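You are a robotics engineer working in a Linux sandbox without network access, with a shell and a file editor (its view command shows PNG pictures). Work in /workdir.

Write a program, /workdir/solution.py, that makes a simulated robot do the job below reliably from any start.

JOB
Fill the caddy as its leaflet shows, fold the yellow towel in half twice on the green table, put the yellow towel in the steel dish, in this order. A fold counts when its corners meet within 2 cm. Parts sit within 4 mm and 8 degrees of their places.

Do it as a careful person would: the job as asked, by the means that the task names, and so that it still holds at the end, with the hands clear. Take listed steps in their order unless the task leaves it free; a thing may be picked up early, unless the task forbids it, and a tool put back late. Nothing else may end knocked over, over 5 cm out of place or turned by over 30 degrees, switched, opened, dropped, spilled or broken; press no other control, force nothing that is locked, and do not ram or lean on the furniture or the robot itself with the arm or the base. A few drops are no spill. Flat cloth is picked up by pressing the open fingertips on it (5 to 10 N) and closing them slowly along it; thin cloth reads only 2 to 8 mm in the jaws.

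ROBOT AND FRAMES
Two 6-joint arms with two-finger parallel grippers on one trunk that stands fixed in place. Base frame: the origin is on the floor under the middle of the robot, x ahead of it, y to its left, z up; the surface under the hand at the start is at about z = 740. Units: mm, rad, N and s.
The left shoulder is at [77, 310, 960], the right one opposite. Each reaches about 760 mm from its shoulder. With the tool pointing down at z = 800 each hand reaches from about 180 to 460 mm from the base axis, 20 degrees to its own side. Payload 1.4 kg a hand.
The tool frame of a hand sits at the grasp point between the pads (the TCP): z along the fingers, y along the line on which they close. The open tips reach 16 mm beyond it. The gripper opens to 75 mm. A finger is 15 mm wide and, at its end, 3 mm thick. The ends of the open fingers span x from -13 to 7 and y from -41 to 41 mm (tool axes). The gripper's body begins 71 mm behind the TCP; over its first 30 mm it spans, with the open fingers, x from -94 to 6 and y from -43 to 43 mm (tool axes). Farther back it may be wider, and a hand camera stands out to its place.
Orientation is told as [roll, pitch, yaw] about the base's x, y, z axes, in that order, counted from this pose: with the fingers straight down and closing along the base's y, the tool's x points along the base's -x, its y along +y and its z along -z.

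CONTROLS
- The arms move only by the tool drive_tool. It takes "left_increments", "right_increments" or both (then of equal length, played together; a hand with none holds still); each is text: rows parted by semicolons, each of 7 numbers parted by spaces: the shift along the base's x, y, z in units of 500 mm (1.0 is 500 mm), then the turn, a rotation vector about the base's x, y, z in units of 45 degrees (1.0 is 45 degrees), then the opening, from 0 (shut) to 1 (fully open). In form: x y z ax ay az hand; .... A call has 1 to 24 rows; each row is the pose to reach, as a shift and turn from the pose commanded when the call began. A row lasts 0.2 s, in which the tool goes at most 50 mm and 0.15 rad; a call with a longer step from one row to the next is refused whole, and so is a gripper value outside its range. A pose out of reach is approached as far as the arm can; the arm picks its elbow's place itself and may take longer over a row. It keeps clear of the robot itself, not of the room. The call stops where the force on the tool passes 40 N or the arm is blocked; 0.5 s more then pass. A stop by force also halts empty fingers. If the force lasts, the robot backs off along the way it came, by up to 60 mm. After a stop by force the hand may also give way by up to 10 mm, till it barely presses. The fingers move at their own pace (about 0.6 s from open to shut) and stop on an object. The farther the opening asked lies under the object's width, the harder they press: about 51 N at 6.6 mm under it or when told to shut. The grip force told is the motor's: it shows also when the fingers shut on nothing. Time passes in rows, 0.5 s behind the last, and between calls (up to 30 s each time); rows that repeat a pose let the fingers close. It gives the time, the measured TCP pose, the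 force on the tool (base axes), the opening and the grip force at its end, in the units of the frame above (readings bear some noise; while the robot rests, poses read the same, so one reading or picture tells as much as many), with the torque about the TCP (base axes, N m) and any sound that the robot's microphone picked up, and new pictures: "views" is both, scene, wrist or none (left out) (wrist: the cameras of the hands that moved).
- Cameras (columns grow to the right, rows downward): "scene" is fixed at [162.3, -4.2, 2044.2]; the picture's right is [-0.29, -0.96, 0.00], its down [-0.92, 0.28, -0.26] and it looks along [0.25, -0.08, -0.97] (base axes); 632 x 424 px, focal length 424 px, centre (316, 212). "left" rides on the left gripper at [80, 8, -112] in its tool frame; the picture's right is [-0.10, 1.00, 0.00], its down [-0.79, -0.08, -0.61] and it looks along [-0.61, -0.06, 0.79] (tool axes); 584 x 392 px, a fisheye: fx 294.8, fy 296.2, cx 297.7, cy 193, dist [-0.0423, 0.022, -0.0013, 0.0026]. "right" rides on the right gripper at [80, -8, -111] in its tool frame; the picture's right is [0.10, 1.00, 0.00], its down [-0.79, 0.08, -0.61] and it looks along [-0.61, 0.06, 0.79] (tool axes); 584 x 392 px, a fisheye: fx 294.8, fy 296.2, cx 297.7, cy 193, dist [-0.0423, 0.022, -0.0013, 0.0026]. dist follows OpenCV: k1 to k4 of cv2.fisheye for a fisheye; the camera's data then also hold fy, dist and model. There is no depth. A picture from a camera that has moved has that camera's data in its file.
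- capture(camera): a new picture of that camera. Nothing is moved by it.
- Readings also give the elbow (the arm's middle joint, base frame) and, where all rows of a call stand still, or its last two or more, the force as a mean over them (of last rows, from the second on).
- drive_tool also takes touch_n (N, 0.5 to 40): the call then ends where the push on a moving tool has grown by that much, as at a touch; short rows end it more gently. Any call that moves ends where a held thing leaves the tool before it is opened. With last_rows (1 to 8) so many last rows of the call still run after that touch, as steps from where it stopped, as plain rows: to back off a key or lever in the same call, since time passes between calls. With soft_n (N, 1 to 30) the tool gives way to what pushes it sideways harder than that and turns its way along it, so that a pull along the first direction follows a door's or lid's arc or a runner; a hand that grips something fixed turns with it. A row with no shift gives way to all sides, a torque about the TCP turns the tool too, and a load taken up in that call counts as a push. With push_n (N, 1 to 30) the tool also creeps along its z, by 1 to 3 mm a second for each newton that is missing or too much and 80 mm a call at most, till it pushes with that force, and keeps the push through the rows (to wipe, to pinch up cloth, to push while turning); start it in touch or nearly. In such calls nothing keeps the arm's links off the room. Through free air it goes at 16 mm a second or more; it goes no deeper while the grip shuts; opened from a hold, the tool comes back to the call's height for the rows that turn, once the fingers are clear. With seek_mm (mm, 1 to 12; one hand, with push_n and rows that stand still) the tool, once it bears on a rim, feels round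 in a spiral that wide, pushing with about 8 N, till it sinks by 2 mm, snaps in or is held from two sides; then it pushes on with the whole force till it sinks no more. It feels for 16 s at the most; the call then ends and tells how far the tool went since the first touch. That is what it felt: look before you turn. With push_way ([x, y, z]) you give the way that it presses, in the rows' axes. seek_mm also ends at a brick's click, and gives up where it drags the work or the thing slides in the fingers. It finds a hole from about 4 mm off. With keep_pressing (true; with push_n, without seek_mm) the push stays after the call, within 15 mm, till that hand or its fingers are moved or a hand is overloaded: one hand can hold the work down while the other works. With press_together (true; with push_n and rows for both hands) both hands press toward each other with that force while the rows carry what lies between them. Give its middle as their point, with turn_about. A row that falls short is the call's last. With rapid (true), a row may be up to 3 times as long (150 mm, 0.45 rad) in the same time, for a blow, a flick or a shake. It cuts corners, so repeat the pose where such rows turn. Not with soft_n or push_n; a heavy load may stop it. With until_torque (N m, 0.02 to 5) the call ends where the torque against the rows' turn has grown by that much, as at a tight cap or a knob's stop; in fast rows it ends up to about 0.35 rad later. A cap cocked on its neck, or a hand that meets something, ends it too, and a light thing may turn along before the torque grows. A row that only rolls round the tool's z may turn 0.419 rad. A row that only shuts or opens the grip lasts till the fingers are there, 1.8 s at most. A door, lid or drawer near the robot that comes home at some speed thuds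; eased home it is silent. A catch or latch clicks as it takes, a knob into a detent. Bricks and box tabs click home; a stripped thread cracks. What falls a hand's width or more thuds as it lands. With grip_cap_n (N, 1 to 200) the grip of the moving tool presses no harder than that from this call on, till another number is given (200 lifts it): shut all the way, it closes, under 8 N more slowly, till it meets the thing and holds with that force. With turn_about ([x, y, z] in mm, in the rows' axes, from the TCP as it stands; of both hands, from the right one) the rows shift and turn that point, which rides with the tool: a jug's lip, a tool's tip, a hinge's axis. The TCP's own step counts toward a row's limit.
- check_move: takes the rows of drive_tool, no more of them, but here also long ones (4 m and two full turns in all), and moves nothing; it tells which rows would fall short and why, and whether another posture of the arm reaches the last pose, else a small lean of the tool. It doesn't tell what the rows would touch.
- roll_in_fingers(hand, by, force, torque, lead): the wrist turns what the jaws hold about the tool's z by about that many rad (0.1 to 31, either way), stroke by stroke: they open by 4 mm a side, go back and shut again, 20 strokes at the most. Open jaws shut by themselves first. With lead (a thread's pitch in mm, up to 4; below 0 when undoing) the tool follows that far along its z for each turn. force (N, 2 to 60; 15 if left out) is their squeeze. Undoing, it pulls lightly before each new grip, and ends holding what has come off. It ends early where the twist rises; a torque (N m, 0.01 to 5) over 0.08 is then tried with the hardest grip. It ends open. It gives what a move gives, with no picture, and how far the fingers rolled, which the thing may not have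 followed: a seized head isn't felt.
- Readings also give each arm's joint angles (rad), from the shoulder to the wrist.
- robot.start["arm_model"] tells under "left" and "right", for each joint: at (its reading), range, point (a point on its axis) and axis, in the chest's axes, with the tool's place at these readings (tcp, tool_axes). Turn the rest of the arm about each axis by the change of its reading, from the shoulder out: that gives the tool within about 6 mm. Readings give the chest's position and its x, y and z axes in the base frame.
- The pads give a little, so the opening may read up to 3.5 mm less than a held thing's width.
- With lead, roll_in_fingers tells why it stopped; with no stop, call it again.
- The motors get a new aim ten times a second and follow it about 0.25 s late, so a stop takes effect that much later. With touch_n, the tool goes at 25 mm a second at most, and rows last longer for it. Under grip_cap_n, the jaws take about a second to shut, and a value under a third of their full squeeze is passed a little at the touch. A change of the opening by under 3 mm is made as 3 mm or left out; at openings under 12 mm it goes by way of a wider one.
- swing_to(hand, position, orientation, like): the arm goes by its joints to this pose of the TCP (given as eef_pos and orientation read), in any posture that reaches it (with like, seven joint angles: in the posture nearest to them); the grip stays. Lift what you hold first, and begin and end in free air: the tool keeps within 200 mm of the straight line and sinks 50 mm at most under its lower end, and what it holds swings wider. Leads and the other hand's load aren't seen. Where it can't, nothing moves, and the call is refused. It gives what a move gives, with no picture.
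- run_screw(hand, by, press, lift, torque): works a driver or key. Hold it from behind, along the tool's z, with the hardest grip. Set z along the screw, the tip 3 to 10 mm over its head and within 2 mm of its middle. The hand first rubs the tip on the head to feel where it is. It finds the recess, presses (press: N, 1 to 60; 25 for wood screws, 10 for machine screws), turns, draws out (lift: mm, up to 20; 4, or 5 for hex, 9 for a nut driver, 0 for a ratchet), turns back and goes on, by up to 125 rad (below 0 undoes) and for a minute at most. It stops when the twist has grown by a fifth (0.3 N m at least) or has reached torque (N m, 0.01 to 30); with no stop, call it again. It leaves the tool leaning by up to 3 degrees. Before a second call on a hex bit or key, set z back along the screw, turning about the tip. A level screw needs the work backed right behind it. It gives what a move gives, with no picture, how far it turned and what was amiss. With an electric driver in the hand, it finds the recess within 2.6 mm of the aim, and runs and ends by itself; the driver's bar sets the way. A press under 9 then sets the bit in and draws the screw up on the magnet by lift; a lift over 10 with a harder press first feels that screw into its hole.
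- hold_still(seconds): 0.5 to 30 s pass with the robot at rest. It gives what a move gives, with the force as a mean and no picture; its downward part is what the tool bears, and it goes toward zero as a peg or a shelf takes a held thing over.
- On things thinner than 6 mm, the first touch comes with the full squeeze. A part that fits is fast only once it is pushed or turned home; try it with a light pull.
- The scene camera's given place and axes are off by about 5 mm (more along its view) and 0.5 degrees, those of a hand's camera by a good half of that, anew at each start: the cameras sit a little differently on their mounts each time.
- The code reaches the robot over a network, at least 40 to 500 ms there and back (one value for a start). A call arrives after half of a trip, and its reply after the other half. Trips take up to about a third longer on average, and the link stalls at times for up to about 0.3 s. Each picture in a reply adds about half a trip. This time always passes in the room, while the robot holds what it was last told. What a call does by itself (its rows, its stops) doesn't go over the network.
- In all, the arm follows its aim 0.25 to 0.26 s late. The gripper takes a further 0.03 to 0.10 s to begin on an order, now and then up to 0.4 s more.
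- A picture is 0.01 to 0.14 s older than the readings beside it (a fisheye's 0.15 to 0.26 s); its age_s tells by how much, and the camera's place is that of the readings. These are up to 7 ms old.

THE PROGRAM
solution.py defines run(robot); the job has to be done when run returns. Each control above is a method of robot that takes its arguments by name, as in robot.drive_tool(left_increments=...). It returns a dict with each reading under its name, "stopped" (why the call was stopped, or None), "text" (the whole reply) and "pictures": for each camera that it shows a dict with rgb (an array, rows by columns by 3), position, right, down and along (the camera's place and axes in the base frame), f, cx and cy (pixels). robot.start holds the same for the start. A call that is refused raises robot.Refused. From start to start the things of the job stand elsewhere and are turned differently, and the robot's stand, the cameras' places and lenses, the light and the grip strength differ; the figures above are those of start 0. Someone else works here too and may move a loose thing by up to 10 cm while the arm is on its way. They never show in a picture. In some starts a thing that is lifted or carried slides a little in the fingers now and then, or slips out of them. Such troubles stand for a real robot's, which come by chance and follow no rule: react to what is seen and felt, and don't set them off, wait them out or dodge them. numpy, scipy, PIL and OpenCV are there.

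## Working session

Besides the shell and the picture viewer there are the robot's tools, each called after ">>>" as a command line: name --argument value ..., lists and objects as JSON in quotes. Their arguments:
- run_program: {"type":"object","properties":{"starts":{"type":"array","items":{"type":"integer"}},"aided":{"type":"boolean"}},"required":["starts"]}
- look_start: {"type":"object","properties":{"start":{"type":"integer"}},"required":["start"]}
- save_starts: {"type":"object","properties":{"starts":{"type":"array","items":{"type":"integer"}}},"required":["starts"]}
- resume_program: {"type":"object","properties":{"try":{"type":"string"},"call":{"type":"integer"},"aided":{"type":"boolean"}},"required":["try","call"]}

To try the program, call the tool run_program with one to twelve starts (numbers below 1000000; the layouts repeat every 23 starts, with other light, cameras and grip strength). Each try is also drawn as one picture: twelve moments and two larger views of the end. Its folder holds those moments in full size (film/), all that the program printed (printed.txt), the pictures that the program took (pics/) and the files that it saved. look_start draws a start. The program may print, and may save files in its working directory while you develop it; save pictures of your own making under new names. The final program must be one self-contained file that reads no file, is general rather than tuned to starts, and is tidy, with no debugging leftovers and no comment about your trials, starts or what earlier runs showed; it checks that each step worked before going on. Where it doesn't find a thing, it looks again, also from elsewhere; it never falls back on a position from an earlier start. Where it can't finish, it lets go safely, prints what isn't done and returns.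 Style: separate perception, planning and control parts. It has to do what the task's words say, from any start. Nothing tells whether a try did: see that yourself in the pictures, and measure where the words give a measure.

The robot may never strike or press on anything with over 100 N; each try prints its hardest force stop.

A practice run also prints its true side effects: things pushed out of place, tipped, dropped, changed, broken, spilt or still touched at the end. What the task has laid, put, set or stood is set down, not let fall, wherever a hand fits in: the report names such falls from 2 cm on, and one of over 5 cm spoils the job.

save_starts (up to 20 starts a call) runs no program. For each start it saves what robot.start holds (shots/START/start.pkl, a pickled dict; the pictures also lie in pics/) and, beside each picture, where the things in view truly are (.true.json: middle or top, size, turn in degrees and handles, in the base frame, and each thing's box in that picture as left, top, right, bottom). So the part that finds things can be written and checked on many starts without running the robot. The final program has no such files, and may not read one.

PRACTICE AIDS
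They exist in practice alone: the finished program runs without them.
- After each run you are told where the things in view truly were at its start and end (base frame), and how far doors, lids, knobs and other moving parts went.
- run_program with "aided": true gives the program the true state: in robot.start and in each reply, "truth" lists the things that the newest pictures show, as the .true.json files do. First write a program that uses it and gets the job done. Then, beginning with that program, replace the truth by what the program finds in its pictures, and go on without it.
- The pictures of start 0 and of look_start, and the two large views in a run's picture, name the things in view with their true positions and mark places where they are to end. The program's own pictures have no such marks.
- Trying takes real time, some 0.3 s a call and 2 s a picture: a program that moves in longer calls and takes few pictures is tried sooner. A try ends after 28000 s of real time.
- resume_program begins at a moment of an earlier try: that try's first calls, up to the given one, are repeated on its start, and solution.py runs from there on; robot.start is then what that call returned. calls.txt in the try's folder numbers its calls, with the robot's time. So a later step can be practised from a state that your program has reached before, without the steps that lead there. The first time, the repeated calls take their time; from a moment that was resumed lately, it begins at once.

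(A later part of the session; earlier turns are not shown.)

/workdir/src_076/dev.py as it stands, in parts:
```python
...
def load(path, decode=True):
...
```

```bash
cd /workdir && cat src/d_scene.py; sed -n 1,298p src/c_things.py
```

```text
from d_towel import *  # build: drop

# ======================================================================================
# Perception: the scene as a whole
# ======================================================================================
# The plate that carries the arms reaches out over the table.
PLATE = Block.box(Pose((0.0, 0.0, 841.0), np.eye(3)), (168.0, 500.0, 16.0))
HOLE_DEPTH = 17.0
# Where each part belongs, in the leaflet's order: its hole, and its foot's height above that hole's floor.
SEATS = {"bowl": ("bowl", 0.0), "soap": ("bowl", 4.0), "lid": ("bowl", 36.0), "wax": ("wax", 0.0),
         "oil": ("oil", 0.0), "talc": ("talc", 0.0), "flask": ("flask", 0.0), "brush": ("brush", 0.0)}


def seat_in_caddy(name):
    hole, rise = SEATS[name]
    return Pose((*CADDY_HOLES[hole][:2], rise - HOLE_DEPTH), np.eye(3))


class Scene:
    """Where the things are, kept up to date from the views."""

    def __init__(self, calibration):
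        self.calibration = calibration
        self.things = {}
        self.seated = {}
        self.lost = set()

    @property
    def empty_holes(self):
        return [name for name in CADDY_HOLES if name not in self.seated]

    def seat(self, name):
        return self.calibration.caddy @ seat_in_caddy(name)

    def hidden(self, *but, held=()):
        return hidden_by([thing for name, thing in self.things.items() if name not in but] + [PLATE, *held])

    def follow_caddy(self):
        caddy = self.calibration.caddy
        half_height = (CADDY_TOP - TABLE_Z) / 2
        self.things["caddy"] = Block.box(caddy.shifted(-half_height * UP), (*CADDY_HALF, half_height))
        for name, place in self.seated.items():
            self.things[name] = Solid(SHAPES[name], caddy @ place)

    def align(self, view, held=()):
        """Place the view exactly, by the caddy and the table's edges. Tells whether the caddy was where it is thought to be."""
        found = self.calibration.absorb(view, self.empty_holes, self.hidden("caddy", held=held))
        if self.calibration.has_caddy:
            self.follow_caddy()
        return found

    def find_caddy(self, views, held=()):
        """Search the views for the caddy (near its last place, if it had one), and confirm it by its edges."""
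        calibration = self.calibration
        known, last = calibration.has_caddy, calibration.state[calibration.CADDY].copy()
        grid = Grid(last[:2] - 250.0, last[:2] + 250.0, 3.0) if known else Grid((50.0, -750.0), (800.0, 750.0), 4.0)
        yaws = last[2] + np.arange(-0.9, 0.91, 0.075) if known else np.arange(0.0, 2 * math.pi, 0.1)
        for view in views:
            score, place = search_caddy(view, grid, yaws, self.empty_holes)
            if score > 0.3:
                calibration.set_caddy(place)
                self.follow_caddy()
                if self.align(view, held):
                    return True
        calibration.set_caddy(last)
        calibration.has_caddy = known
        self.follow_caddy()
        return False

    def free_feet(self, views, middle=None, reach=None):
        """Places on the table that the views show as not bare and that no large thing takes up."""
        points = table_grid(self.calibration, 5.0).points(TABLE_Z).reshape(-1, 3)
        keep = top_view(views, points, "table") < 0.62
        keep &= np.any([np.isfinite(view.colours(points)[:, 0]) for view in views], axis=0)
        for name in {"caddy", "dish", "leaflet"} & set(self.things):
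            keep &= self.things[name].distance(points + 5.0 * UP) > 3.0
        return points[keep if middle is None else keep & (np.linalg.norm(points - middle, axis=1) < reach)]

    def find_part(self, name, views, feet):
        """Search these places for a loose part; tells whether it was found."""
        for _ in range(3):
            score, foot = search_part(views, SHAPES[name], feet) if len(feet) else (0.0, None)
            if score < 0.3:
                break
            near = sorted(views, key=lambda view: -part_evidence(view, SHAPES[name], foot[None])[1][0])[:3]
            part, share = fit_part(near, Solid.standing(SHAPES[name], foot), on_level(4.0), self.hidden(name, "towel"))
            if share > 0.45:
                self.things[name] = part
                self.lost.discard(name)
                return True
            feet = feet[np.linalg.norm(feet - foot, axis=1) > 15.0]
        self.lost.add(name)
        return False

    def take_in(self, views, in_hand=()):
        """Find everything anew in views of the whole table."""
        self.things = {}
        for view in views:
            self.calibration.place(view)
        if not self.find_caddy(views):
            self.things = {}
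            return
        for view in views:
            self.align(view)
        if not self.calibration.has_table:
            self.calibration.set_table(search_table(views))
            for view in views + views:
                self.align(view)
        for name, search in (("dish", search_dish), ("leaflet", search_leaflet)):
            thing = search(views, self.calibration)
            self.things.update({name: thing} if thing else {})
        feet = self.free_feet(views)
        for name in SEATS:
            if name not in self.seated and name not in in_hand:
                self.find_part(name, views, feet)
        towel = TowelMap(self.calibration.table.p, TABLE_HALF[1], 4.0)
        for view in views:
            towel.add(view)
        if towel.area:
            self.things["towel"] = Heap(towel)

    def check_parts(self, view, held=()):
        """See whether the loose parts that the view should show are still there, and follow those that are not."""
        for name in [name for name in SEATS if name in self.things and name not in self.seated]:
            part = self.things[name]
            axis = part.pose.to_world(np.outer((0.1, 0.5, 0.9), part.shape.height * UP))
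            agreement, weight = part_evidence(view, part.shape, part.pose.p[None])
            if weight[0] < 0.45 or self.hidden(name, held=held)(view.camera.pose.p, axis).any():
                continue
            fitted, share = fit_part([view], part, on_level(3.0), self.hidden(name, held=held))
            if share > 0.45:
                self.things[name] = fitted
            elif agreement[0] < 0.25:
                self.find_part(name, [view], self.free_feet([view], part.pose.p, 130.0))

    def shows_soap_in_bowl(self, view):
        """Whether the bowl stands in its hole and is pink where the seated soap has its top."""
        seat = self.seat("soap")
        top = seat.to_world(Curve.circle((0.0, 0.0, SHAPES["soap"].height), 10.0, 24).points)
        pink = likeness(view.colours(top), COLOUR_NAMES.index("pink"))
        bowl = fit_part([view], self.things["bowl"], on_level(1.0, 1.0, 0.02), hidden_by([PLATE]), (4.0, 2.5, 2.0))
        note('soap', np.sum(pink > 0.1), np.isfinite(pink).sum(), np.nanmedian(pink), bowl[1])
        return np.sum(pink > 0.05) >= max(8, 0.7 * np.isfinite(pink).sum()) and bowl[1] > 0.3
from b_calib import *  # build: drop

# ======================================================================================
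# Perception: solid things on the table
# ======================================================================================
# Each colour as mean and spread of log(red/green), log(blue/green) and log(green).
COLOURS = {
    "table": ((-0.21, -0.14, 4.92), (0.05, 0.04, 0.2)),
    "mirror": ((-0.2, -0.18, 4.5), (0.1, 0.08, 0.3)),
    "steel": ((0.0, -0.03, 5.0), (0.06, 0.07, 0.35)),
    "inside": ((0.02, -0.06, 4.6), (0.06, 0.06, 0.3)),
    "white": ((-0.02, 0.01, 5.3), (0.06, 0.06, 0.25)),
    "mint": ((-0.08, -0.08, 5.1), (0.05, 0.05, 0.25)),
    "cream": ((0.05, -0.16, 5.0), (0.06, 0.07, 0.28)),
    "paper": ((0.05, -0.08, 5.15), (0.06, 0.06, 0.25)),
    "pink": ((0.23, 0.0, 5.2), (0.06, 0.06, 0.35)),
    "teal": ((-0.68, -0.08, 4.3), (0.22, 0.07, 0.25)),
    "blue": ((-0.27, 0.52, 4.05), (0.14, 0.24, 0.3)),
    "yellow": ((0.16, -0.62, 5.15), (0.06, 0.15, 0.25)),
    "green": ((-0.55, -0.32, 4.65), (0.14, 0.1, 0.25)),
    "amber": ((0.48, -0.42, 4.3), (0.18, 0.2, 0.27)),
    "brown": ((0.37, -0.38, 4.5), (0.09, 0.12, 0.33)),
    "tan": ((0.17, -0.3, 4.82), (0.06, 0.07, 0.25)),
    "black": ((-0.07, -0.02, 3.95), (0.1, 0.1, 0.35)),
}
COLOUR_NAMES = list(COLOURS)
COLOUR_MEANS, COLOUR_SPREADS = np.array(list(COLOURS.values())).transpose(1, 0, 2)
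TABLE_COLOUR, MIRROR_COLOUR, NOTHING = 0, 1, -1


def tones(rgb):
    logs = np.log(rgb + 10.0)
    return np.stack([logs[..., 0] - logs[..., 1], logs[..., 2] - logs[..., 1], logs[..., 1]], axis=-1)


def likeness(rgb, colour):
    """How well pixels suit a colour (an index, or an array of them): from 0 to 1."""
    return (1.0 + np.sum(((tones(rgb) - COLOUR_MEANS[colour]) / COLOUR_SPREADS[colour]) ** 2, axis=-1) / 8.0) ** -3


def is_towel(rgb):
    r, g, b = rgb[..., 0], rgb[..., 1], rgb[..., 2]
    return (g > 1.6 * b) & (g > 0.74 * r) & (g < 1.04 * r) & (r > 25)


def line_of_sight(eye, points):
    """Unit rays from the eye to the points, and their lengths."""
    rays = np.asarray(points, float) - eye
    lengths = np.linalg.norm(rays, axis=-1)
    return rays / lengths[..., None], lengths


class Thing:
    """Something that takes up room: it tells its distance from points, and which points it hides from an eye."""

    def gap(self, balls):
        return np.min(self.distance(balls[:, :3]) - balls[:, 3])


class Block(Thing):
    """A convex solid, given by the normals of its faces and their distances from the pose's origin."""

    def __init__(self, pose, normals, distances):
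        self.pose, self.normals, self.distances = pose, np.array(normals, float), np.array(distances, float)

    @staticmethod
    def box(pose, half):
        return Block(pose, np.vstack([np.eye(3), -np.eye(3)]), np.tile(half, 2))

    def distance(self, points):
        return np.max(self.pose.to_local(points) @ self.normals.T - self.distances, axis=-1)

    def hides(self, eye, points, slack=2.0):
        start = self.normals @ self.pose.to_local(eye) - self.distances - slack
        rise = self.pose.to_local(points) @ self.normals.T - self.distances - slack - start
        share = -start / np.where(np.abs(rise) < 1e-9, 1e-9, rise)
        enter, leave = np.where(rise < 0, share, 0.0).max(axis=-1), np.where(rise < 0, 1.0, share).min(axis=-1)
        return enter < np.minimum(leave, 0.97)


class Shape:
    """A round body, outlined by (radius, height, colour of the stretch that ends there) from its foot up."""

    def __init__(self, *outline):
        self.corners = np.array([corner[:2] for corner in outline], float)
        self.colours = np.array([COLOUR_NAMES.index(corner[2]) for corner in outline[1:]] + [NOTHING])
        self.radius, self.height = self.corners.max(axis=0)
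        self.outside = self.corners[:int(np.argmax(self.corners[:, 1])) + 1]

    def balls(self):
        """Small balls (x, y, z, radius) all over the outside."""
        levels = np.unique(np.round([*np.arange(0.0, self.height, 12.0), *self.outside[:, 1]]))
        rings = [Curve.circle((0.0, 0.0, z), self.radius_at(z + 0.3) - 1.0, int(self.radius / 2) + 4).points for z in levels]
        return np.column_stack([np.vstack(rings), np.full(sum(map(len, rings)), 1.5)])

    def radius_at(self, z):
        return np.interp(z, self.outside[:, 1], self.outside[:, 0])

    def cast(self, eye, rays):
        """How far unit rays from the eye (own frame) go till they meet the body, and the colours that they meet."""
        (r0, z0), (dr, dz) = self.corners[:-1].T, np.diff(self.corners, axis=0).T
        dz = np.where(np.abs(dz) < 0.01, 0.01, dz)
        radius, growth = r0 + dr / dz * (eye[2] - z0), dr / dz * rays[..., 2:]
        a = np.sum(rays[..., :2] ** 2, axis=-1, keepdims=True) - growth ** 2
        b = (rays[..., :2] @ eye[:2])[..., None] - radius * growth
        square = b * b - a * (eye[:2] @ eye[:2] - radius ** 2)
        depths = np.full(square.shape, np.inf)
        for sign in (1.0, -1.0):
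            depth = (sign * np.sqrt(np.maximum(square, 0.0)) - b) / np.where(np.abs(a) < 1e-12, 1e-12, a)
            share = (eye[2] + depth * rays[..., 2:] - z0) / dz
            depths = np.where((square > 0) & (share >= 0) & (share <= 1) & (depth > 0), np.minimum(depth, depths), depths)
        depth = depths.min(axis=-1)
        return depth, self.colours[np.where(np.isfinite(depth), depths.argmin(axis=-1), -1)]

    def curves(self, eye):
        """The rims, and the lines along which the sides turn away from the eye (own frame)."""
        curves = [Curve.circle((0.0, 0.0, z), r, int(2.5 * r) + 8) for r, z in self.corners if r > 0]
        for (r0, z0), (r1, z1) in zip(self.outside[:-1], self.outside[1:]):
            cosine = (r0 + (r1 - r0) * (eye[2] - z0) / max(z1 - z0, 1e-6)) / math.hypot(eye[0], eye[1])
            for sign in (1.0, -1.0) if abs(cosine) < 1 and z1 - z0 > 2.5 else ():
                spoke = heading(bearing(eye) + sign * math.acos(cosine))
                ends = r0 * spoke + z0 * UP, r1 * spoke + z1 * UP
                curves.append(Curve.line(0.9 * ends[0] + 0.1 * ends[1], 0.1 * ends[0] + 0.9 * ends[1], spoke, 2.5))
        return Curve.join(curves)

    @functools.lru_cache(maxsize=None)
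    def spots(self, elevation):
        """Points that a far eye toward +x sees at this elevation, on the body and just beside it, with their colours."""
        back, up = rot((0.0, -elevation, 0.0))[:, [0, 2]].T
        span = 2 * self.radius * math.sin(elevation) + self.height * math.cos(elevation)
        step = math.sqrt(2 * self.radius * span / 55)
        plane = np.mgrid[-14:15, -14:15].transpose(1, 2, 0) * step @ np.array([(0.0, 1.0, 0.0), up])
        eye = self.height / 2 * UP + 350.0 * back
        rays = line_of_sight(eye, plane + self.height / 2 * UP)[0]
        depth, colours = self.cast(eye, rays)
        gap, nearest = ndimage.distance_transform_edt(colours == NOTHING, return_indices=True)
        beside = (gap > 1.1) & (gap < 2.1) & (np.indices(gap.shape).sum(axis=0) % 2 == 0)
        points = eye + rays * depth[tuple(nearest)][..., None]
        return points[gap == 0], colours[gap == 0], points[beside], colours[tuple(nearest)][beside]


SHAPES = {
    "bowl": Shape((0, 0), (21, 0, "mirror"), (23.5, 4, "mirror"), (23.5, 20, "mirror"), (28.6, 25, "mirror"),
                  (29, 40.8, "mirror"), (27.7, 42.3, "white"), (26, 41.4, "white"), (26, 27, "inside"), (20.5, 22, "inside"),
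                  (20.5, 4, "inside"), (0, 4, "inside")),
    "soap": Shape((0, 0), (17, 0, "pink"), (18.6, 2.6, "pink"), (18.6, 23.3, "pink"), (16.7, 26, "pink"), (0, 26, "pink")),
    "lid": Shape((0, 0), (24.7, 0, "mirror"), (24.7, 5.8, "mirror"), (29.7, 6.2, "mirror"), (29.7, 7, "white"),
                 (6.9, 11.1, "white"), (6.9, 24.2, "brown"), (5.5, 26, "brown"), (0, 26, "brown")),
    "wax": Shape((0, 0), (10.3, 0, "teal"), (10.9, 0.8, "teal"), (10.9, 33.8, "teal"), (9.9, 33.8, "teal"),
                 (9.9, 52.6, "white"), (7.5, 55.9, "white"), (0, 55.9, "white")),
    "oil": Shape((0, 0), (10.8, 0, "blue"), (11.4, 0.9, "blue"), (11.4, 18.2, "blue"), (11.4, 39.9, "cream"),
                 (11.4, 44.6, "blue"), (7.6, 49.8, "blue"), (8.5, 50.4, "yellow"), (8.5, 63.2, "yellow"),
                 (7.9, 63.8, "yellow"), (0, 63.8, "yellow")),
    "talc": Shape((0, 0), (13.2, 0, "steel"), (14, 1.3, "steel"), (14, 19.5, "steel"), (14, 57.5, "mint"),
                  (14, 65.6, "steel"), (14.1, 65.7, "green"), (14.1, 72.9, "green"), (11.8, 75.1, "green"),
                  (0, 75.1, "green")),
    "flask": Shape((0, 0), (17, 0, "amber"), (18, 1.8, "amber"), (18, 21, "amber"), (18, 51.6, "cream"),
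                   (18, 60.8, "amber"), (7.8, 72.6, "amber"), (7.8, 75.8, "amber"), (10.4, 76.1, "black"),
                   (10.4, 88.8, "black"), (9.5, 90, "black"), (0, 90, "black")),
    "brush": Shape((0, 0), (14.1, 0, "black"), (15, 1.4, "black"), (15, 21, "black"), (12.4, 31.8, "black"),
                   (14.1, 40.5, "black"), (12.3, 46.6, "black"), (9.8, 46.8, "black"), (16.7, 80.8, "tan"),
                   (11.2, 88.7, "tan"), (0, 91, "tan")),
}


class Solid(Thing):
    """A round body at its place."""

    def __init__(self, shape, pose):
        self.shape, self.pose = shape, pose

    @staticmethod
    def standing(shape, point, z=TABLE_Z):
        return Solid(shape, Pose(at_height(point, z), np.eye(3)))

    def distance(self, points):
        local = self.pose.to_local(points)
        spot = np.stack([np.hypot(local[..., 0], local[..., 1]), local[..., 2]], axis=-1)
        offsets, sides = spot[..., None, :] - self.shape.corners[:-1], np.diff(self.shape.corners, axis=0)
        share = np.clip(np.sum(offsets * sides, axis=-1) / (np.sum(sides ** 2, axis=-1) + 1e-9), 0.0, 1.0)
        gap = np.linalg.norm(offsets - share[..., None] * sides, axis=-1).min(axis=-1)
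        level = offsets[..., 1] / np.where(sides[:, 1] == 0, 1e-9, sides[:, 1])
        walls_beyond = np.sum((level >= 0) & (level < 1) & (offsets[..., 0] < level * sides[:, 0]), axis=-1)
        return np.where(walls_beyond % 2, -gap, gap)

    def gap(self, balls):
        local = self.pose.to_local(balls[:, :3])
        rough = np.maximum(np.hypot(local[:, 0], local[:, 1]) - self.shape.radius, local[:, 2] - self.shape.height)
        rough -= balls[:, 3]
        return rough.min() if rough.min() > 30.0 else min(30.0, super().gap(balls[rough <= 30.0]))

    def hides(self, eye, points, slack=2.0):
        eye = self.pose.to_local(eye)
        rays, lengths = line_of_sight(eye, self.pose.to_local(points))
        middle = self.shape.height / 2 * UP - eye
        near = np.linalg.norm(np.cross(rays, middle), axis=-1) < math.hypot(self.shape.height / 2, self.shape.radius) + slack
        hidden = np.zeros(lengths.shape, bool)
        for shift in np.array([(1, 0, 0.7), (-1, 0, 0.7), (0, 1, -0.7), (0, -1, -0.7)]) * slack if near.any() else ():
            hidden[near] |= self.shape.cast(eye + shift, rays[near])[0] < lengths[near] - slack - 1.0
        return hidden


def hidden_by(things):
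    """A test of which points these things hide from an eye."""
    def hidden(eye, points):
        return np.any([np.zeros(np.shape(points)[:-1], bool)] + [thing.hides(eye, points) for thing in things], axis=0)
    return hidden


def part_evidence(view, shape, feet):
    """For each place of the foot: how well the view agrees with the part (-1 to 1), and the weight of that."""
    sight, lengths = line_of_sight(view.camera.pose.p, feet + shape.height / 2 * UP)
    levels = np.round(np.arcsin(-sight[:, 2]) / 0.2).astype(int)
    agreement, weight = np.zeros(len(feet)), np.zeros(len(feet))
    for level in np.unique(levels[(levels >= 2) & (lengths < 650)]):
        chosen = (levels == level) & (lengths < 650)
        back = -sight[chosen] * (1, 1, 0) / (np.hypot(sight[chosen, 0], sight[chosen, 1])[:, None] + 1e-9)
        axes = np.stack([back, np.cross(UP, back), np.broadcast_to(UP, back.shape)], axis=1)
        on, on_colours, beside, beside_colours = shape.spots(min(level * 0.2, 1.5))
        on, on_colours = on[on_colours != MIRROR_COLOUR], on_colours[on_colours != MIRROR_COLOUR]
        inner, outer = (view.colours(feet[chosen, None] + points @ axes) for points in (on, beside))
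        shares = np.bincount(on_colours)[on_colours] ** -0.5
        shares /= shares.sum()
        fits = np.sqrt(likeness(inner, on_colours)) * (1.0 - likeness(inner, TABLE_COLOUR))
        spills = np.sqrt(likeness(outer, beside_colours)) * (1.0 - np.sqrt(likeness(outer, TABLE_COLOUR)))
        seen = np.isfinite(fits) @ shares
        agreement[chosen] = np.nan_to_num(fits) @ shares / (seen + 1e-6) - 0.7 * np.nan_to_num(spills).mean(axis=1)
        weight[chosen] = seen ** 2 * (300.0 / np.maximum(lengths[chosen], 250.0)) ** 2
    return agreement, weight


def search_part(views, shape, feet):
    """The likeliest of these places for the part's foot: how well the views agree with it, and the place."""
    def scores(places):
        agreement, weight = np.array([part_evidence(view, shape, places) for view in views]).transpose(1, 0, 2)
        return np.sum(agreement * weight, axis=0) / (weight.sum(axis=0) + 0.15)

    best = feet[np.argsort(-scores(feet))[:8]]
    fine = (best[:, None] + [(x, y, 0.0) for x in (-2.0, 0.0, 2.0) for y in (-2.0, 0.0, 2.0)]).reshape(-1, 3)
    values = scores(fine)
    return float(values.max()), fine[values.argmax()]


def part_edges(view, solid, reach, hidden):
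    """Points on the part's visible outlines, where the picture has their edges, the normals, and how many were sought."""
    camera, eye = view.camera, solid.pose.to_local(view.camera.pose.p)
    curve = solid.shape.curves(eye)
    placed = curve.placed(solid.pose)
    pixels, normals = placed.in_picture(camera)
    rays = camera.rays(pixels + normals * np.array([-1.5, -0.2, 0.2, 1.5])[:, None, None]) @ solid.pose.R
    depths, colours = solid.shape.cast(eye, rays)
    sought = (colours[1] != colours[2]) & (colours[0] == colours[1]) & (colours[2] == colours[3])
    sought &= depths[1:3].min(axis=0) > np.linalg.norm(curve.points - eye, axis=1) - 5.0
    sought &= (colours.max(axis=0) > MIRROR_COLOUR) & np.isfinite(sample(view.rgb, pixels)[:, 0])
    sought &= ~hidden(camera.pose.p, placed.points)
    covered = is_towel(sample(view.rgb, pixels - 2.5 * normals)) & is_towel(sample(view.rgb, pixels + 2.5 * normals))
    sought &= ~covered | np.any(colours == COLOUR_NAMES.index("yellow"), axis=0)
    pixels, normals, colours = pixels[sought], normals[sought], colours[:, sought]
    offsets = np.arange(-reach - 2.0, reach + 2.01, 0.5)
    values = profiles(view.rgb, pixels, normals, offsets)
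    strength = np.linalg.norm(values[:, 2:-6] - values[:, 6:-2], axis=-1)
    choice = np.sqrt(strength)
    for colour, other_colour, part in ((colours[0], colours[3], values[:, :-8]), (colours[3], colours[0], values[:, 8:])):
        choice *= np.where(colour[:, None] == NOTHING, 1.0 - 0.8 * likeness(part, other_colour[:, None]),
                           0.03 + np.sqrt(likeness(part, colour[:, None])))
    shift, sound = peak_offsets(strength, offsets[4:-4], 14.0, choice)
    sound &= np.nan_to_num(choice).max(axis=1, initial=0.0) > 0.6
    return curve.points[sought][sound], (pixels + normals * shift[:, None])[sound], normals[sound], len(sound)


def fit_part(views, solid, spread, hidden, reaches=(8.0, 4.0, 2.5, 2.0)):
    """Fit the part's pose, known to within `spread` (a covariance of its twist), to the views.

    Gives the part at its new place, and the share of its visible outlines that the pictures bear out.
    """
    state, information, share = np.zeros(6), np.linalg.inv(spread), 0.0
    for reach in reaches:
        trial = Solid(solid.shape, solid.pose.nudged(state))
        found = [part_edges(view, trial, reach, hidden) for view in views]
        if sum(len(edges[0]) for edges in found) < 8:
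            return solid, 0.0

        def residuals(twist):
            pose = solid.pose.nudged(twist)
            return np.concatenate([np.sum((view.camera.project(pose.to_world(points)) - edges) * normals, axis=1)
                                   for view, (points, edges, normals, _) in zip(views, found)])

        steps = np.array([0.01] * 3 + [1e-4] * 3)
        state, _, errors = robust_fit(residuals, state, information, steps, max(0.5, reach / 4), 2.0, 4)
        share = np.sum(np.abs(errors) < 1.0) / max(20, sum(edges[3] for edges in found))
    return Solid(solid.shape, solid.pose.nudged(state)), share


def on_level(shift, rise=0.05, tip=1e-4):
    """The covariance of a twist that mostly shifts a thing along the table."""
    return np.diag(np.square([shift, shift, rise, tip, tip, 1e-4]))
```

```bash
cd /workdir && ls runs | cut -c1-3 | uniq -c | awk '$1>3' | tr '\n' ' '; echo; grep -l "slipped out of the fingers" runs/*/printed.txt | while read f; do grep -H "slipped" $f | grep -v towel | cut -c1-90; done; python - <<'EOF'
import sys,glob,re; sys.path.insert(0,'/workdir/src'); import dev, numpy as np
N={'bowl':'lather bowl','soap':'soap cake','lid':'bowl lid','wax':'wax stick','oil':'beard oil','talc':'talc shaker','flask':'aftershave flask','brush':'lather brush'}
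for f in sorted(glob.glob('runs/*/dbg.txt')):
    for l in open(f):
        m=re.match(r'(\d+) TROUBLE the (\w+) has slipped',l)
        if m and m.group(2) in N:
            n=int(m.group(1)); L=dev.load(f.replace('dbg.txt','log.pkl'),False); out=[]
            for k,name,kw,r in L[max(n-2,0):n+25]:
                for t in r.get('truth') or []:
                    if t['name']==N[m.group(2)]:
                        v=(t['centre'],t.get('tilt'))
                        if not out or out[-1][1:]!=v: out.append((k,*v))
            k,name,kw,r=L[n]; side='left' if 'left_increments' in kw else 'right'
            print(f[5:17],m.group(2),n,(r['stopped'] or '')[:20],'tcp',np.round(r[side+'_eef_pos']),out[:4])
EOF
```

```text
      4 005       8 008       6 009       4 010       4 011      12 012       4 013       4 015      10 016      12 018      12 019      12 022      12 062      12 076 
runs/016_start7/printed.txt:Trying again: the bowl has slipped out of the fingers.
runs/018_start7/printed.txt:Trying again: the bowl has slipped out of the fingers.
runs/019_start37/printed.txt:Trying again: the flask has slipped out of the fingers.
runs/019_start38/printed.txt:Trying again: the bowl has slipped out of the fingers.
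runs/019_start42/printed.txt:Trying again: the flask has slipped out of the fingers.
runs/076_start74/printed.txt:Trying again: the bowl has slipped out of the fingers.
016_start7/d bowl 22 stopped in row 6 (le tcp [335. 244. 838.] [(20, [335.0, 274.0, 761.0], 0), (22, [332.0, 273.0, 761.0], 0), (31, [331.0, 271.0, 761.0], 1), (33, [288.0, 96.0, 795.0], 1)]
018_start7/d bowl 22 stopped in row 5 (le tcp [332. 275. 834.] [(20, [335.0, 274.0, 761.0], 0), (22, [330.0, 278.0, 761.0], 0), (33, [287.0, 97.0, 794.0], 1), (35, [293.0, 100.0, 778.0], 1)]
019_start37/ flask 105 stopped in row 7 (le tcp [461. 206. 914.] [(103, [471.0, 214.0, 785.0], 0), (105, [458.0, 276.0, 758.0], 90)]
019_start38/ bowl 22 stopped in row 8 (le tcp [352. 365. 839.] [(20, [342.0, 448.0, 761.0], 0), (22, [340.0, 442.0, 767.0], 75), (23, [339.0, 443.0, 767.0], 77)]
019_start42/ flask 152  tcp [322. 231. 842.] [(150, [317.0, 206.0, 809.0], 0), (152, [314.0, 201.0, 811.0], 8), (153, [318.0, 206.0, 809.0], 0)]
076_start74/ bowl 36 stopped in row 10 (r tcp [349. 145. 839.] [(34, [295.0, 302.0, 761.0], 0), (36, [349.0, 178.0, 785.0], 0)]
```

```bash
cd /workdir && sed -n 313,345p src/h_caddy.py; sed -n 1,137p src/e_transfer.py; sed -n 167,180p src/e_transfer.py
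```

```text
    def install(self, name):
        """Bring the part into its seat."""
        failed = []
        for _ in range(7):
            side = next((side for side in SIDES if self.operator.loads[side]), None)
            try:
                self.find_lost(name)
                if side is None:
                    transfer = self.planner.transfer(name, failed)
                    if transfer is None:
                        self.scene.lost.add(name)
                        raise Trouble(f"no hand can take the {name}")
                    side = transfer.side
                    note('==', name, side, round(math.degrees(math.acos(-transfer.pick.pose.R[2, 2]))), self.rig.reply['t'])
                    self.pick(side, name, transfer.pick)
                self.put(side, name)
                return
            except Trouble as trouble:
                note('TROUBLE', trouble)
                print(f"Trying again: {trouble}.")
                if side is not None:
                    failed.append(side)
                    self.operator.rise(side, 40.0)
        raise Trouble(f"the {name} does not get into the caddy")

    def fill(self):
        self.make_room()
        for name in SEATS:
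            self.install(name)
from e_space import *  # build: drop

# ======================================================================================
# Planning: taking a part from one place to another
# ======================================================================================
# Heights above a part's foot: of the fingertips, and of the middle of the stretch that the pads hold.
GRIPS = {"bowl": (25.0, 34.0), "soap": (15.0, 21.0), "lid": (12.5, 19.5), "wax": (34.0, 44.0),
         "oil": (27.0, 37.0), "talc": (45.0, 57.0), "flask": (38.0, 50.0), "brush": (64.0, 77.0)}
HOLES_BEYOND = 240.0
TILTS = (-0.15, 0.0, 0.12, 0.25, 0.4, 0.55, 0.7, 0.85)
TURNS = np.radians([0, 15, -15, 30, -30, 45, -45, 60, -60, 75, -75, 90, -90, 105, -105])


def grip_width(name):
    return 2 * SHAPES[name].radius_at(GRIPS[name][1])


def grip_pose(name, foot, yaw, tilt):
    """The hand that holds the upright part with its foot at this point."""
    tips, middle = GRIPS[name]
    hand = tip_pose(np.asarray(foot) + tips * UP, hand_axes(yaw, tilt))
    z = np.arange(FINGER_TIP, -15.0, -0.5)
    pad = hand.to_world(np.stack([np.maximum((6.5 + finger_far_edge(z)) / 2, -5.0), 0 * z, z], axis=1))
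    centre = pad[np.argmin(np.abs(pad[:, 2] - foot[2] - middle))]
    return hand.shifted(at_height(foot - centre, 0.0))


class Stop:
    """Where a hand takes or leaves a part: its pose, the pose above it, its opening, and how good that is."""

    def __init__(self, pose, above, opening, merit):
        self.pose, self.above, self.opening, self.merit = pose, above, opening, merit
        self.shortfall = 0.0


class Transfer:
    def __init__(self, side, pick, merit):
        self.side, self.pick, self.merit = side, pick, merit


def best_of(choices):
    return max(filter(None, choices), key=lambda choice: choice.merit, default=None)


class TransferPlanner:
    """Chooses the hand, its tilt and its turns at both ends so that the part stays upright and nothing is touched."""

    def __init__(self, space):
        self.space, self.scene = space, space.scene

    def stop(self, side, name, pose, plays, ignore=(), least=3.0):
        """The stop at this pose, with the fingers clear of the part by the widest of the plays that fits; or None."""
        space, kinematics = self.space, self.space.kinematics[side]
        above = pose.shifted((SHAPES[name].height - GRIPS[name][0] + 18.0) * UP)
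        if not space.reaches(side, pose, 0.12) or not space.reaches(side, above, 0.06):
            return None
        ease = 5.0 * min(kinematics.margin(above), 0.4) - 1.2 * abs(kinematics.inverse(pose)[0][5])
        for play in plays:
            opening = min(FULL_OPENING, grip_width(name) + 2 * play)
            room = min(space.clearance(side, place, opening, ignore=(name, "arm", "towel", *ignore))
                       for place in (pose, pose.toward(above, 0.5), above))
            if room >= least + 0.5 * (play - plays[-1]):
                towel = self.scene.things.get("towel")
                soft = 0.0 if towel is None else min(0.0, towel.gap(space.balls(side, pose, opening)))
                eye = (pose @ space.calibration.mounts[side]).p + 25.0 * UP
                below = at_height(pose.p, CADDY_TOP) + np.outer(np.arange(0.0, -41.0, -10.0), (1.0, 0.0, 0.0))
                blind = PLATE.hides(eye, below).mean()
                return Stop(pose, above, opening, min(room, 10.0) + play + 0.2 * soft + ease - 5.0 * blind)
        return None

    def pick(self, side, name, tilt):
        """The best stop at the part, which stands upright or nearly so."""
        part = self.scene.things[name].pose
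        yaws = self.space.kinematics[side].azimuth(part.p) + TURNS
        lean = Pose(part.p, rot(np.cross(UP, part.R[:, 2])))
        ignore = ("bowl",) if name in ("soap", "lid") and part.p[2] > TABLE_Z + 5.0 else ()
        return best_of(self.stop(side, name, lean @ grip_pose(name, np.zeros(3), yaw, tilt), (8.0, 5.0), ignore)
                       for yaw in yaws)

    def upright_poses(self, side, foot, grip):
        """Hand poses all round that hold the part, gripped at `grip` in the tool frame, upright on this point."""
        hand = Pose(foot, np.eye(3)) @ grip.inverse()
        first = self.space.kinematics[side].azimuth(foot) - bearing(np.cross(hand.R[:, 1], UP))
        return [Pose(foot, rot_z(first + turn)) @ grip.inverse() for turn in TURNS]

    def place(self, side, name, grip):
        """The best stop that leaves the part in its seat, or as little short of it as the fingers can go."""
        seat = self.scene.seat(name).p
        if name != "soap":
            ignore = ("caddy", "bowl") if name == "lid" else ("caddy",)
            return best_of(self.stop(side, name, pose, (6.0, 3.5), ignore) for pose in self.upright_poses(side, seat, grip))
        for shortfall in np.arange(0.0, 24.1, 3.0):
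            stop = best_of(self.stop(side, name, pose, (1.5,), least=1.0)
                           for pose in self.upright_poses(side, seat + shortfall * UP, grip)[::2])
            if stop is not None:
                stop.shortfall, stop.merit = shortfall, stop.merit - 0.5 * shortfall - 8.0 * (shortfall > 16.0)
                return stop
        return None

    def free_spots(self, name):
        """Places on the table where the part could stand clear of the other things, the handiest first."""
        spots = Grid((260.0, -350.0), (500.0, 450.0), 30.0).points(TABLE_Z).reshape(-1, 3)
        room = np.min([thing.distance(spots + 8.0 * UP) for key, thing in self.scene.things.items() if key != name]
                      + [self.scene.calibration.inside_table(spots) - 30.0], axis=0) - SHAPES[name].radius
        handy = np.minimum(room, 60.0) - 0.15 * np.linalg.norm((spots - (350.0, 100.0, 0.0))[:, :2], axis=1)
        return [spots[k] for k in np.argsort(-handy) if room[k] > 20.0]

    def set_down(self, side, name, grip):
        """The best stop that leaves the part upright on a free spot of the table."""
        for spot in self.free_spots(name)[:12]:
            stop = best_of(self.stop(side, name, pose, (6.0,)) for pose in self.upright_poses(side, spot, grip))
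            if stop is not None:
                return stop
        return None

    def caddy_pull(self):
        """The hand, its pose on the wall at the bowl's hole, and the shift that gets the holes clear of the plate.

        None if they are clear as it is.
        """
        space, caddy = self.space, self.scene.calibration.caddy
        need = HOLES_BEYOND - min(self.scene.seat(name).p[0] for name in CADDY_HOLES)
        if need < 10.0:
            return None
        x, y, radius = CADDY_HOLES["bowl"]
        wall = caddy.to_world(((x - radius - CADDY_HALF[0]) / 2, y, -11.0))
        hand = tip_pose(wall, hand_axes(bearing(caddy.R[:, 1] * np.sign(caddy.R[0, 1])), -0.1))
        rim = np.column_stack([caddy.to_world(caddy_outline(()).points) - 15.0 * UP, np.ones(len(caddy_outline(()).points))])
        parts = [thing for name, thing in self.scene.things.items() if name not in ("caddy", "towel")]
        pulls = []
        for side, ahead, across in itertools.product(SIDES, np.arange(need, 9.0, -9.0), (0.0, 15.0, -15.0, 30.0, -30.0)):
            shift = np.array([ahead, across, 0.0])
            if all(space.reaches(side, hand.shifted(step)) for step in (shift, 40.0 * UP)):
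                room = min(thing.gap(rim + (*shift, 0.0)) for thing in parts)
                room = min(room, space.clearance(side, hand.shifted(shift), 40.0, ignore=("caddy", "towel", "arm")) + 8.0)
                merit = min(room, 20.0) + 0.6 * ahead - 0.1 * abs(across) + 5.0 * min(space.kinematics[side].margin(hand), 0.5)
                pulls += [(merit, side, hand, shift)] if room > 10.0 else []
    def transfer(self, name, shunned=()):
        """The best way to take the part so that it can be put in its seat, or else be set down somewhere handier."""
        picks = [(side, tilt, self.pick(side, name, tilt)) for side, tilt in itertools.product(SIDES, TILTS)]
        for finish in (self.place, self.set_down):
            transfers = []
            for side, tilt, pick in picks:
                end = pick and finish(side, name, pick.pose.inverse() @ self.scene.things[name].pose)
                if end:
                    merit = pick.merit + end.merit - 6.0 * abs(tilt - 0.1) - 6.0 * shunned.count(side)
                    transfers.append(Transfer(side, pick, merit))
            if transfers:
                return best_of(transfers)
        return None
```

```bash
cd /workdir; wc -l src/*.py; cat src/x15.py
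```

```text
   218 src/a_geom.py
   502 src/b_calib.py
   359 src/c_things.py
   143 src/d_scene.py
   287 src/d_towel.py
    36 src/dev.py
   592 src/e_cloth.py
   172 src/e_space.py
   179 src/e_transfer.py
   163 src/f_rig.py
   107 src/g_moves.py
   342 src/h_caddy.py
   583 src/i_towel.py
    51 src/j_job.py
    46 src/m0.py
   101 src/x0.py
    51 src/x1.py
    44 src/x11.py
    38 src/x12.py
    28 src/x13.py
    13 src/x14.py
    17 src/x15.py
    67 src/x2.py
  4139 total
"""dev-only: tucks"""
from x2 import *
import e_cloth
def tuck(T,f,floor,d,force,opening=45.,outer=6.,inset=28.,axis=1):
    rig,C=T.rig,T.planner; fr=f.corner_frame(-1,-1); inward=fr.R[:,axis]; along=fr.R[:,1-axis]
    p=at_height(fr.p+inset*along+(outer+opening/2)*inward,floor+19.)
    poses=[C.hand_at('right',p,bearing(s*along),rise=45.,most=.6,cant=math.asin(6/opening)*np.sign(np.cross(s*along,inward)[2])) for s in (1,-1)]
    P=min(filter(None,poses),key=tilt_of)
    T.hover('right',P,opening)
    view=T.operator.look('right'); ends=layer_ends(view,fr,floor+9.,False,4.,55.); up=layer_ends(view,fr,floor+27.,True,start=55.)
    note('ends',ends,up,'tilt',tilt_of(P))
    if ends is not None: P=(view.slack@P.shifted(fr.R@ends))
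    T.press({'right':P},force); T.log('pressed')
    edge=-np.sign(P.R[:,1]@inward); shift=T.wipe({'right':opening-d},{'right':edge})['right']; T.log('moved')
    T.lift_off({'right':P.shifted(shift)}); T.log('tucked d %s F %s'%(d,force))
def measure(T):
    M=T.find_towel(); f=M.rectangle(T.yaw); T.log_map(M,'rect',f.frame.p,f.size,f.stray); return f
```

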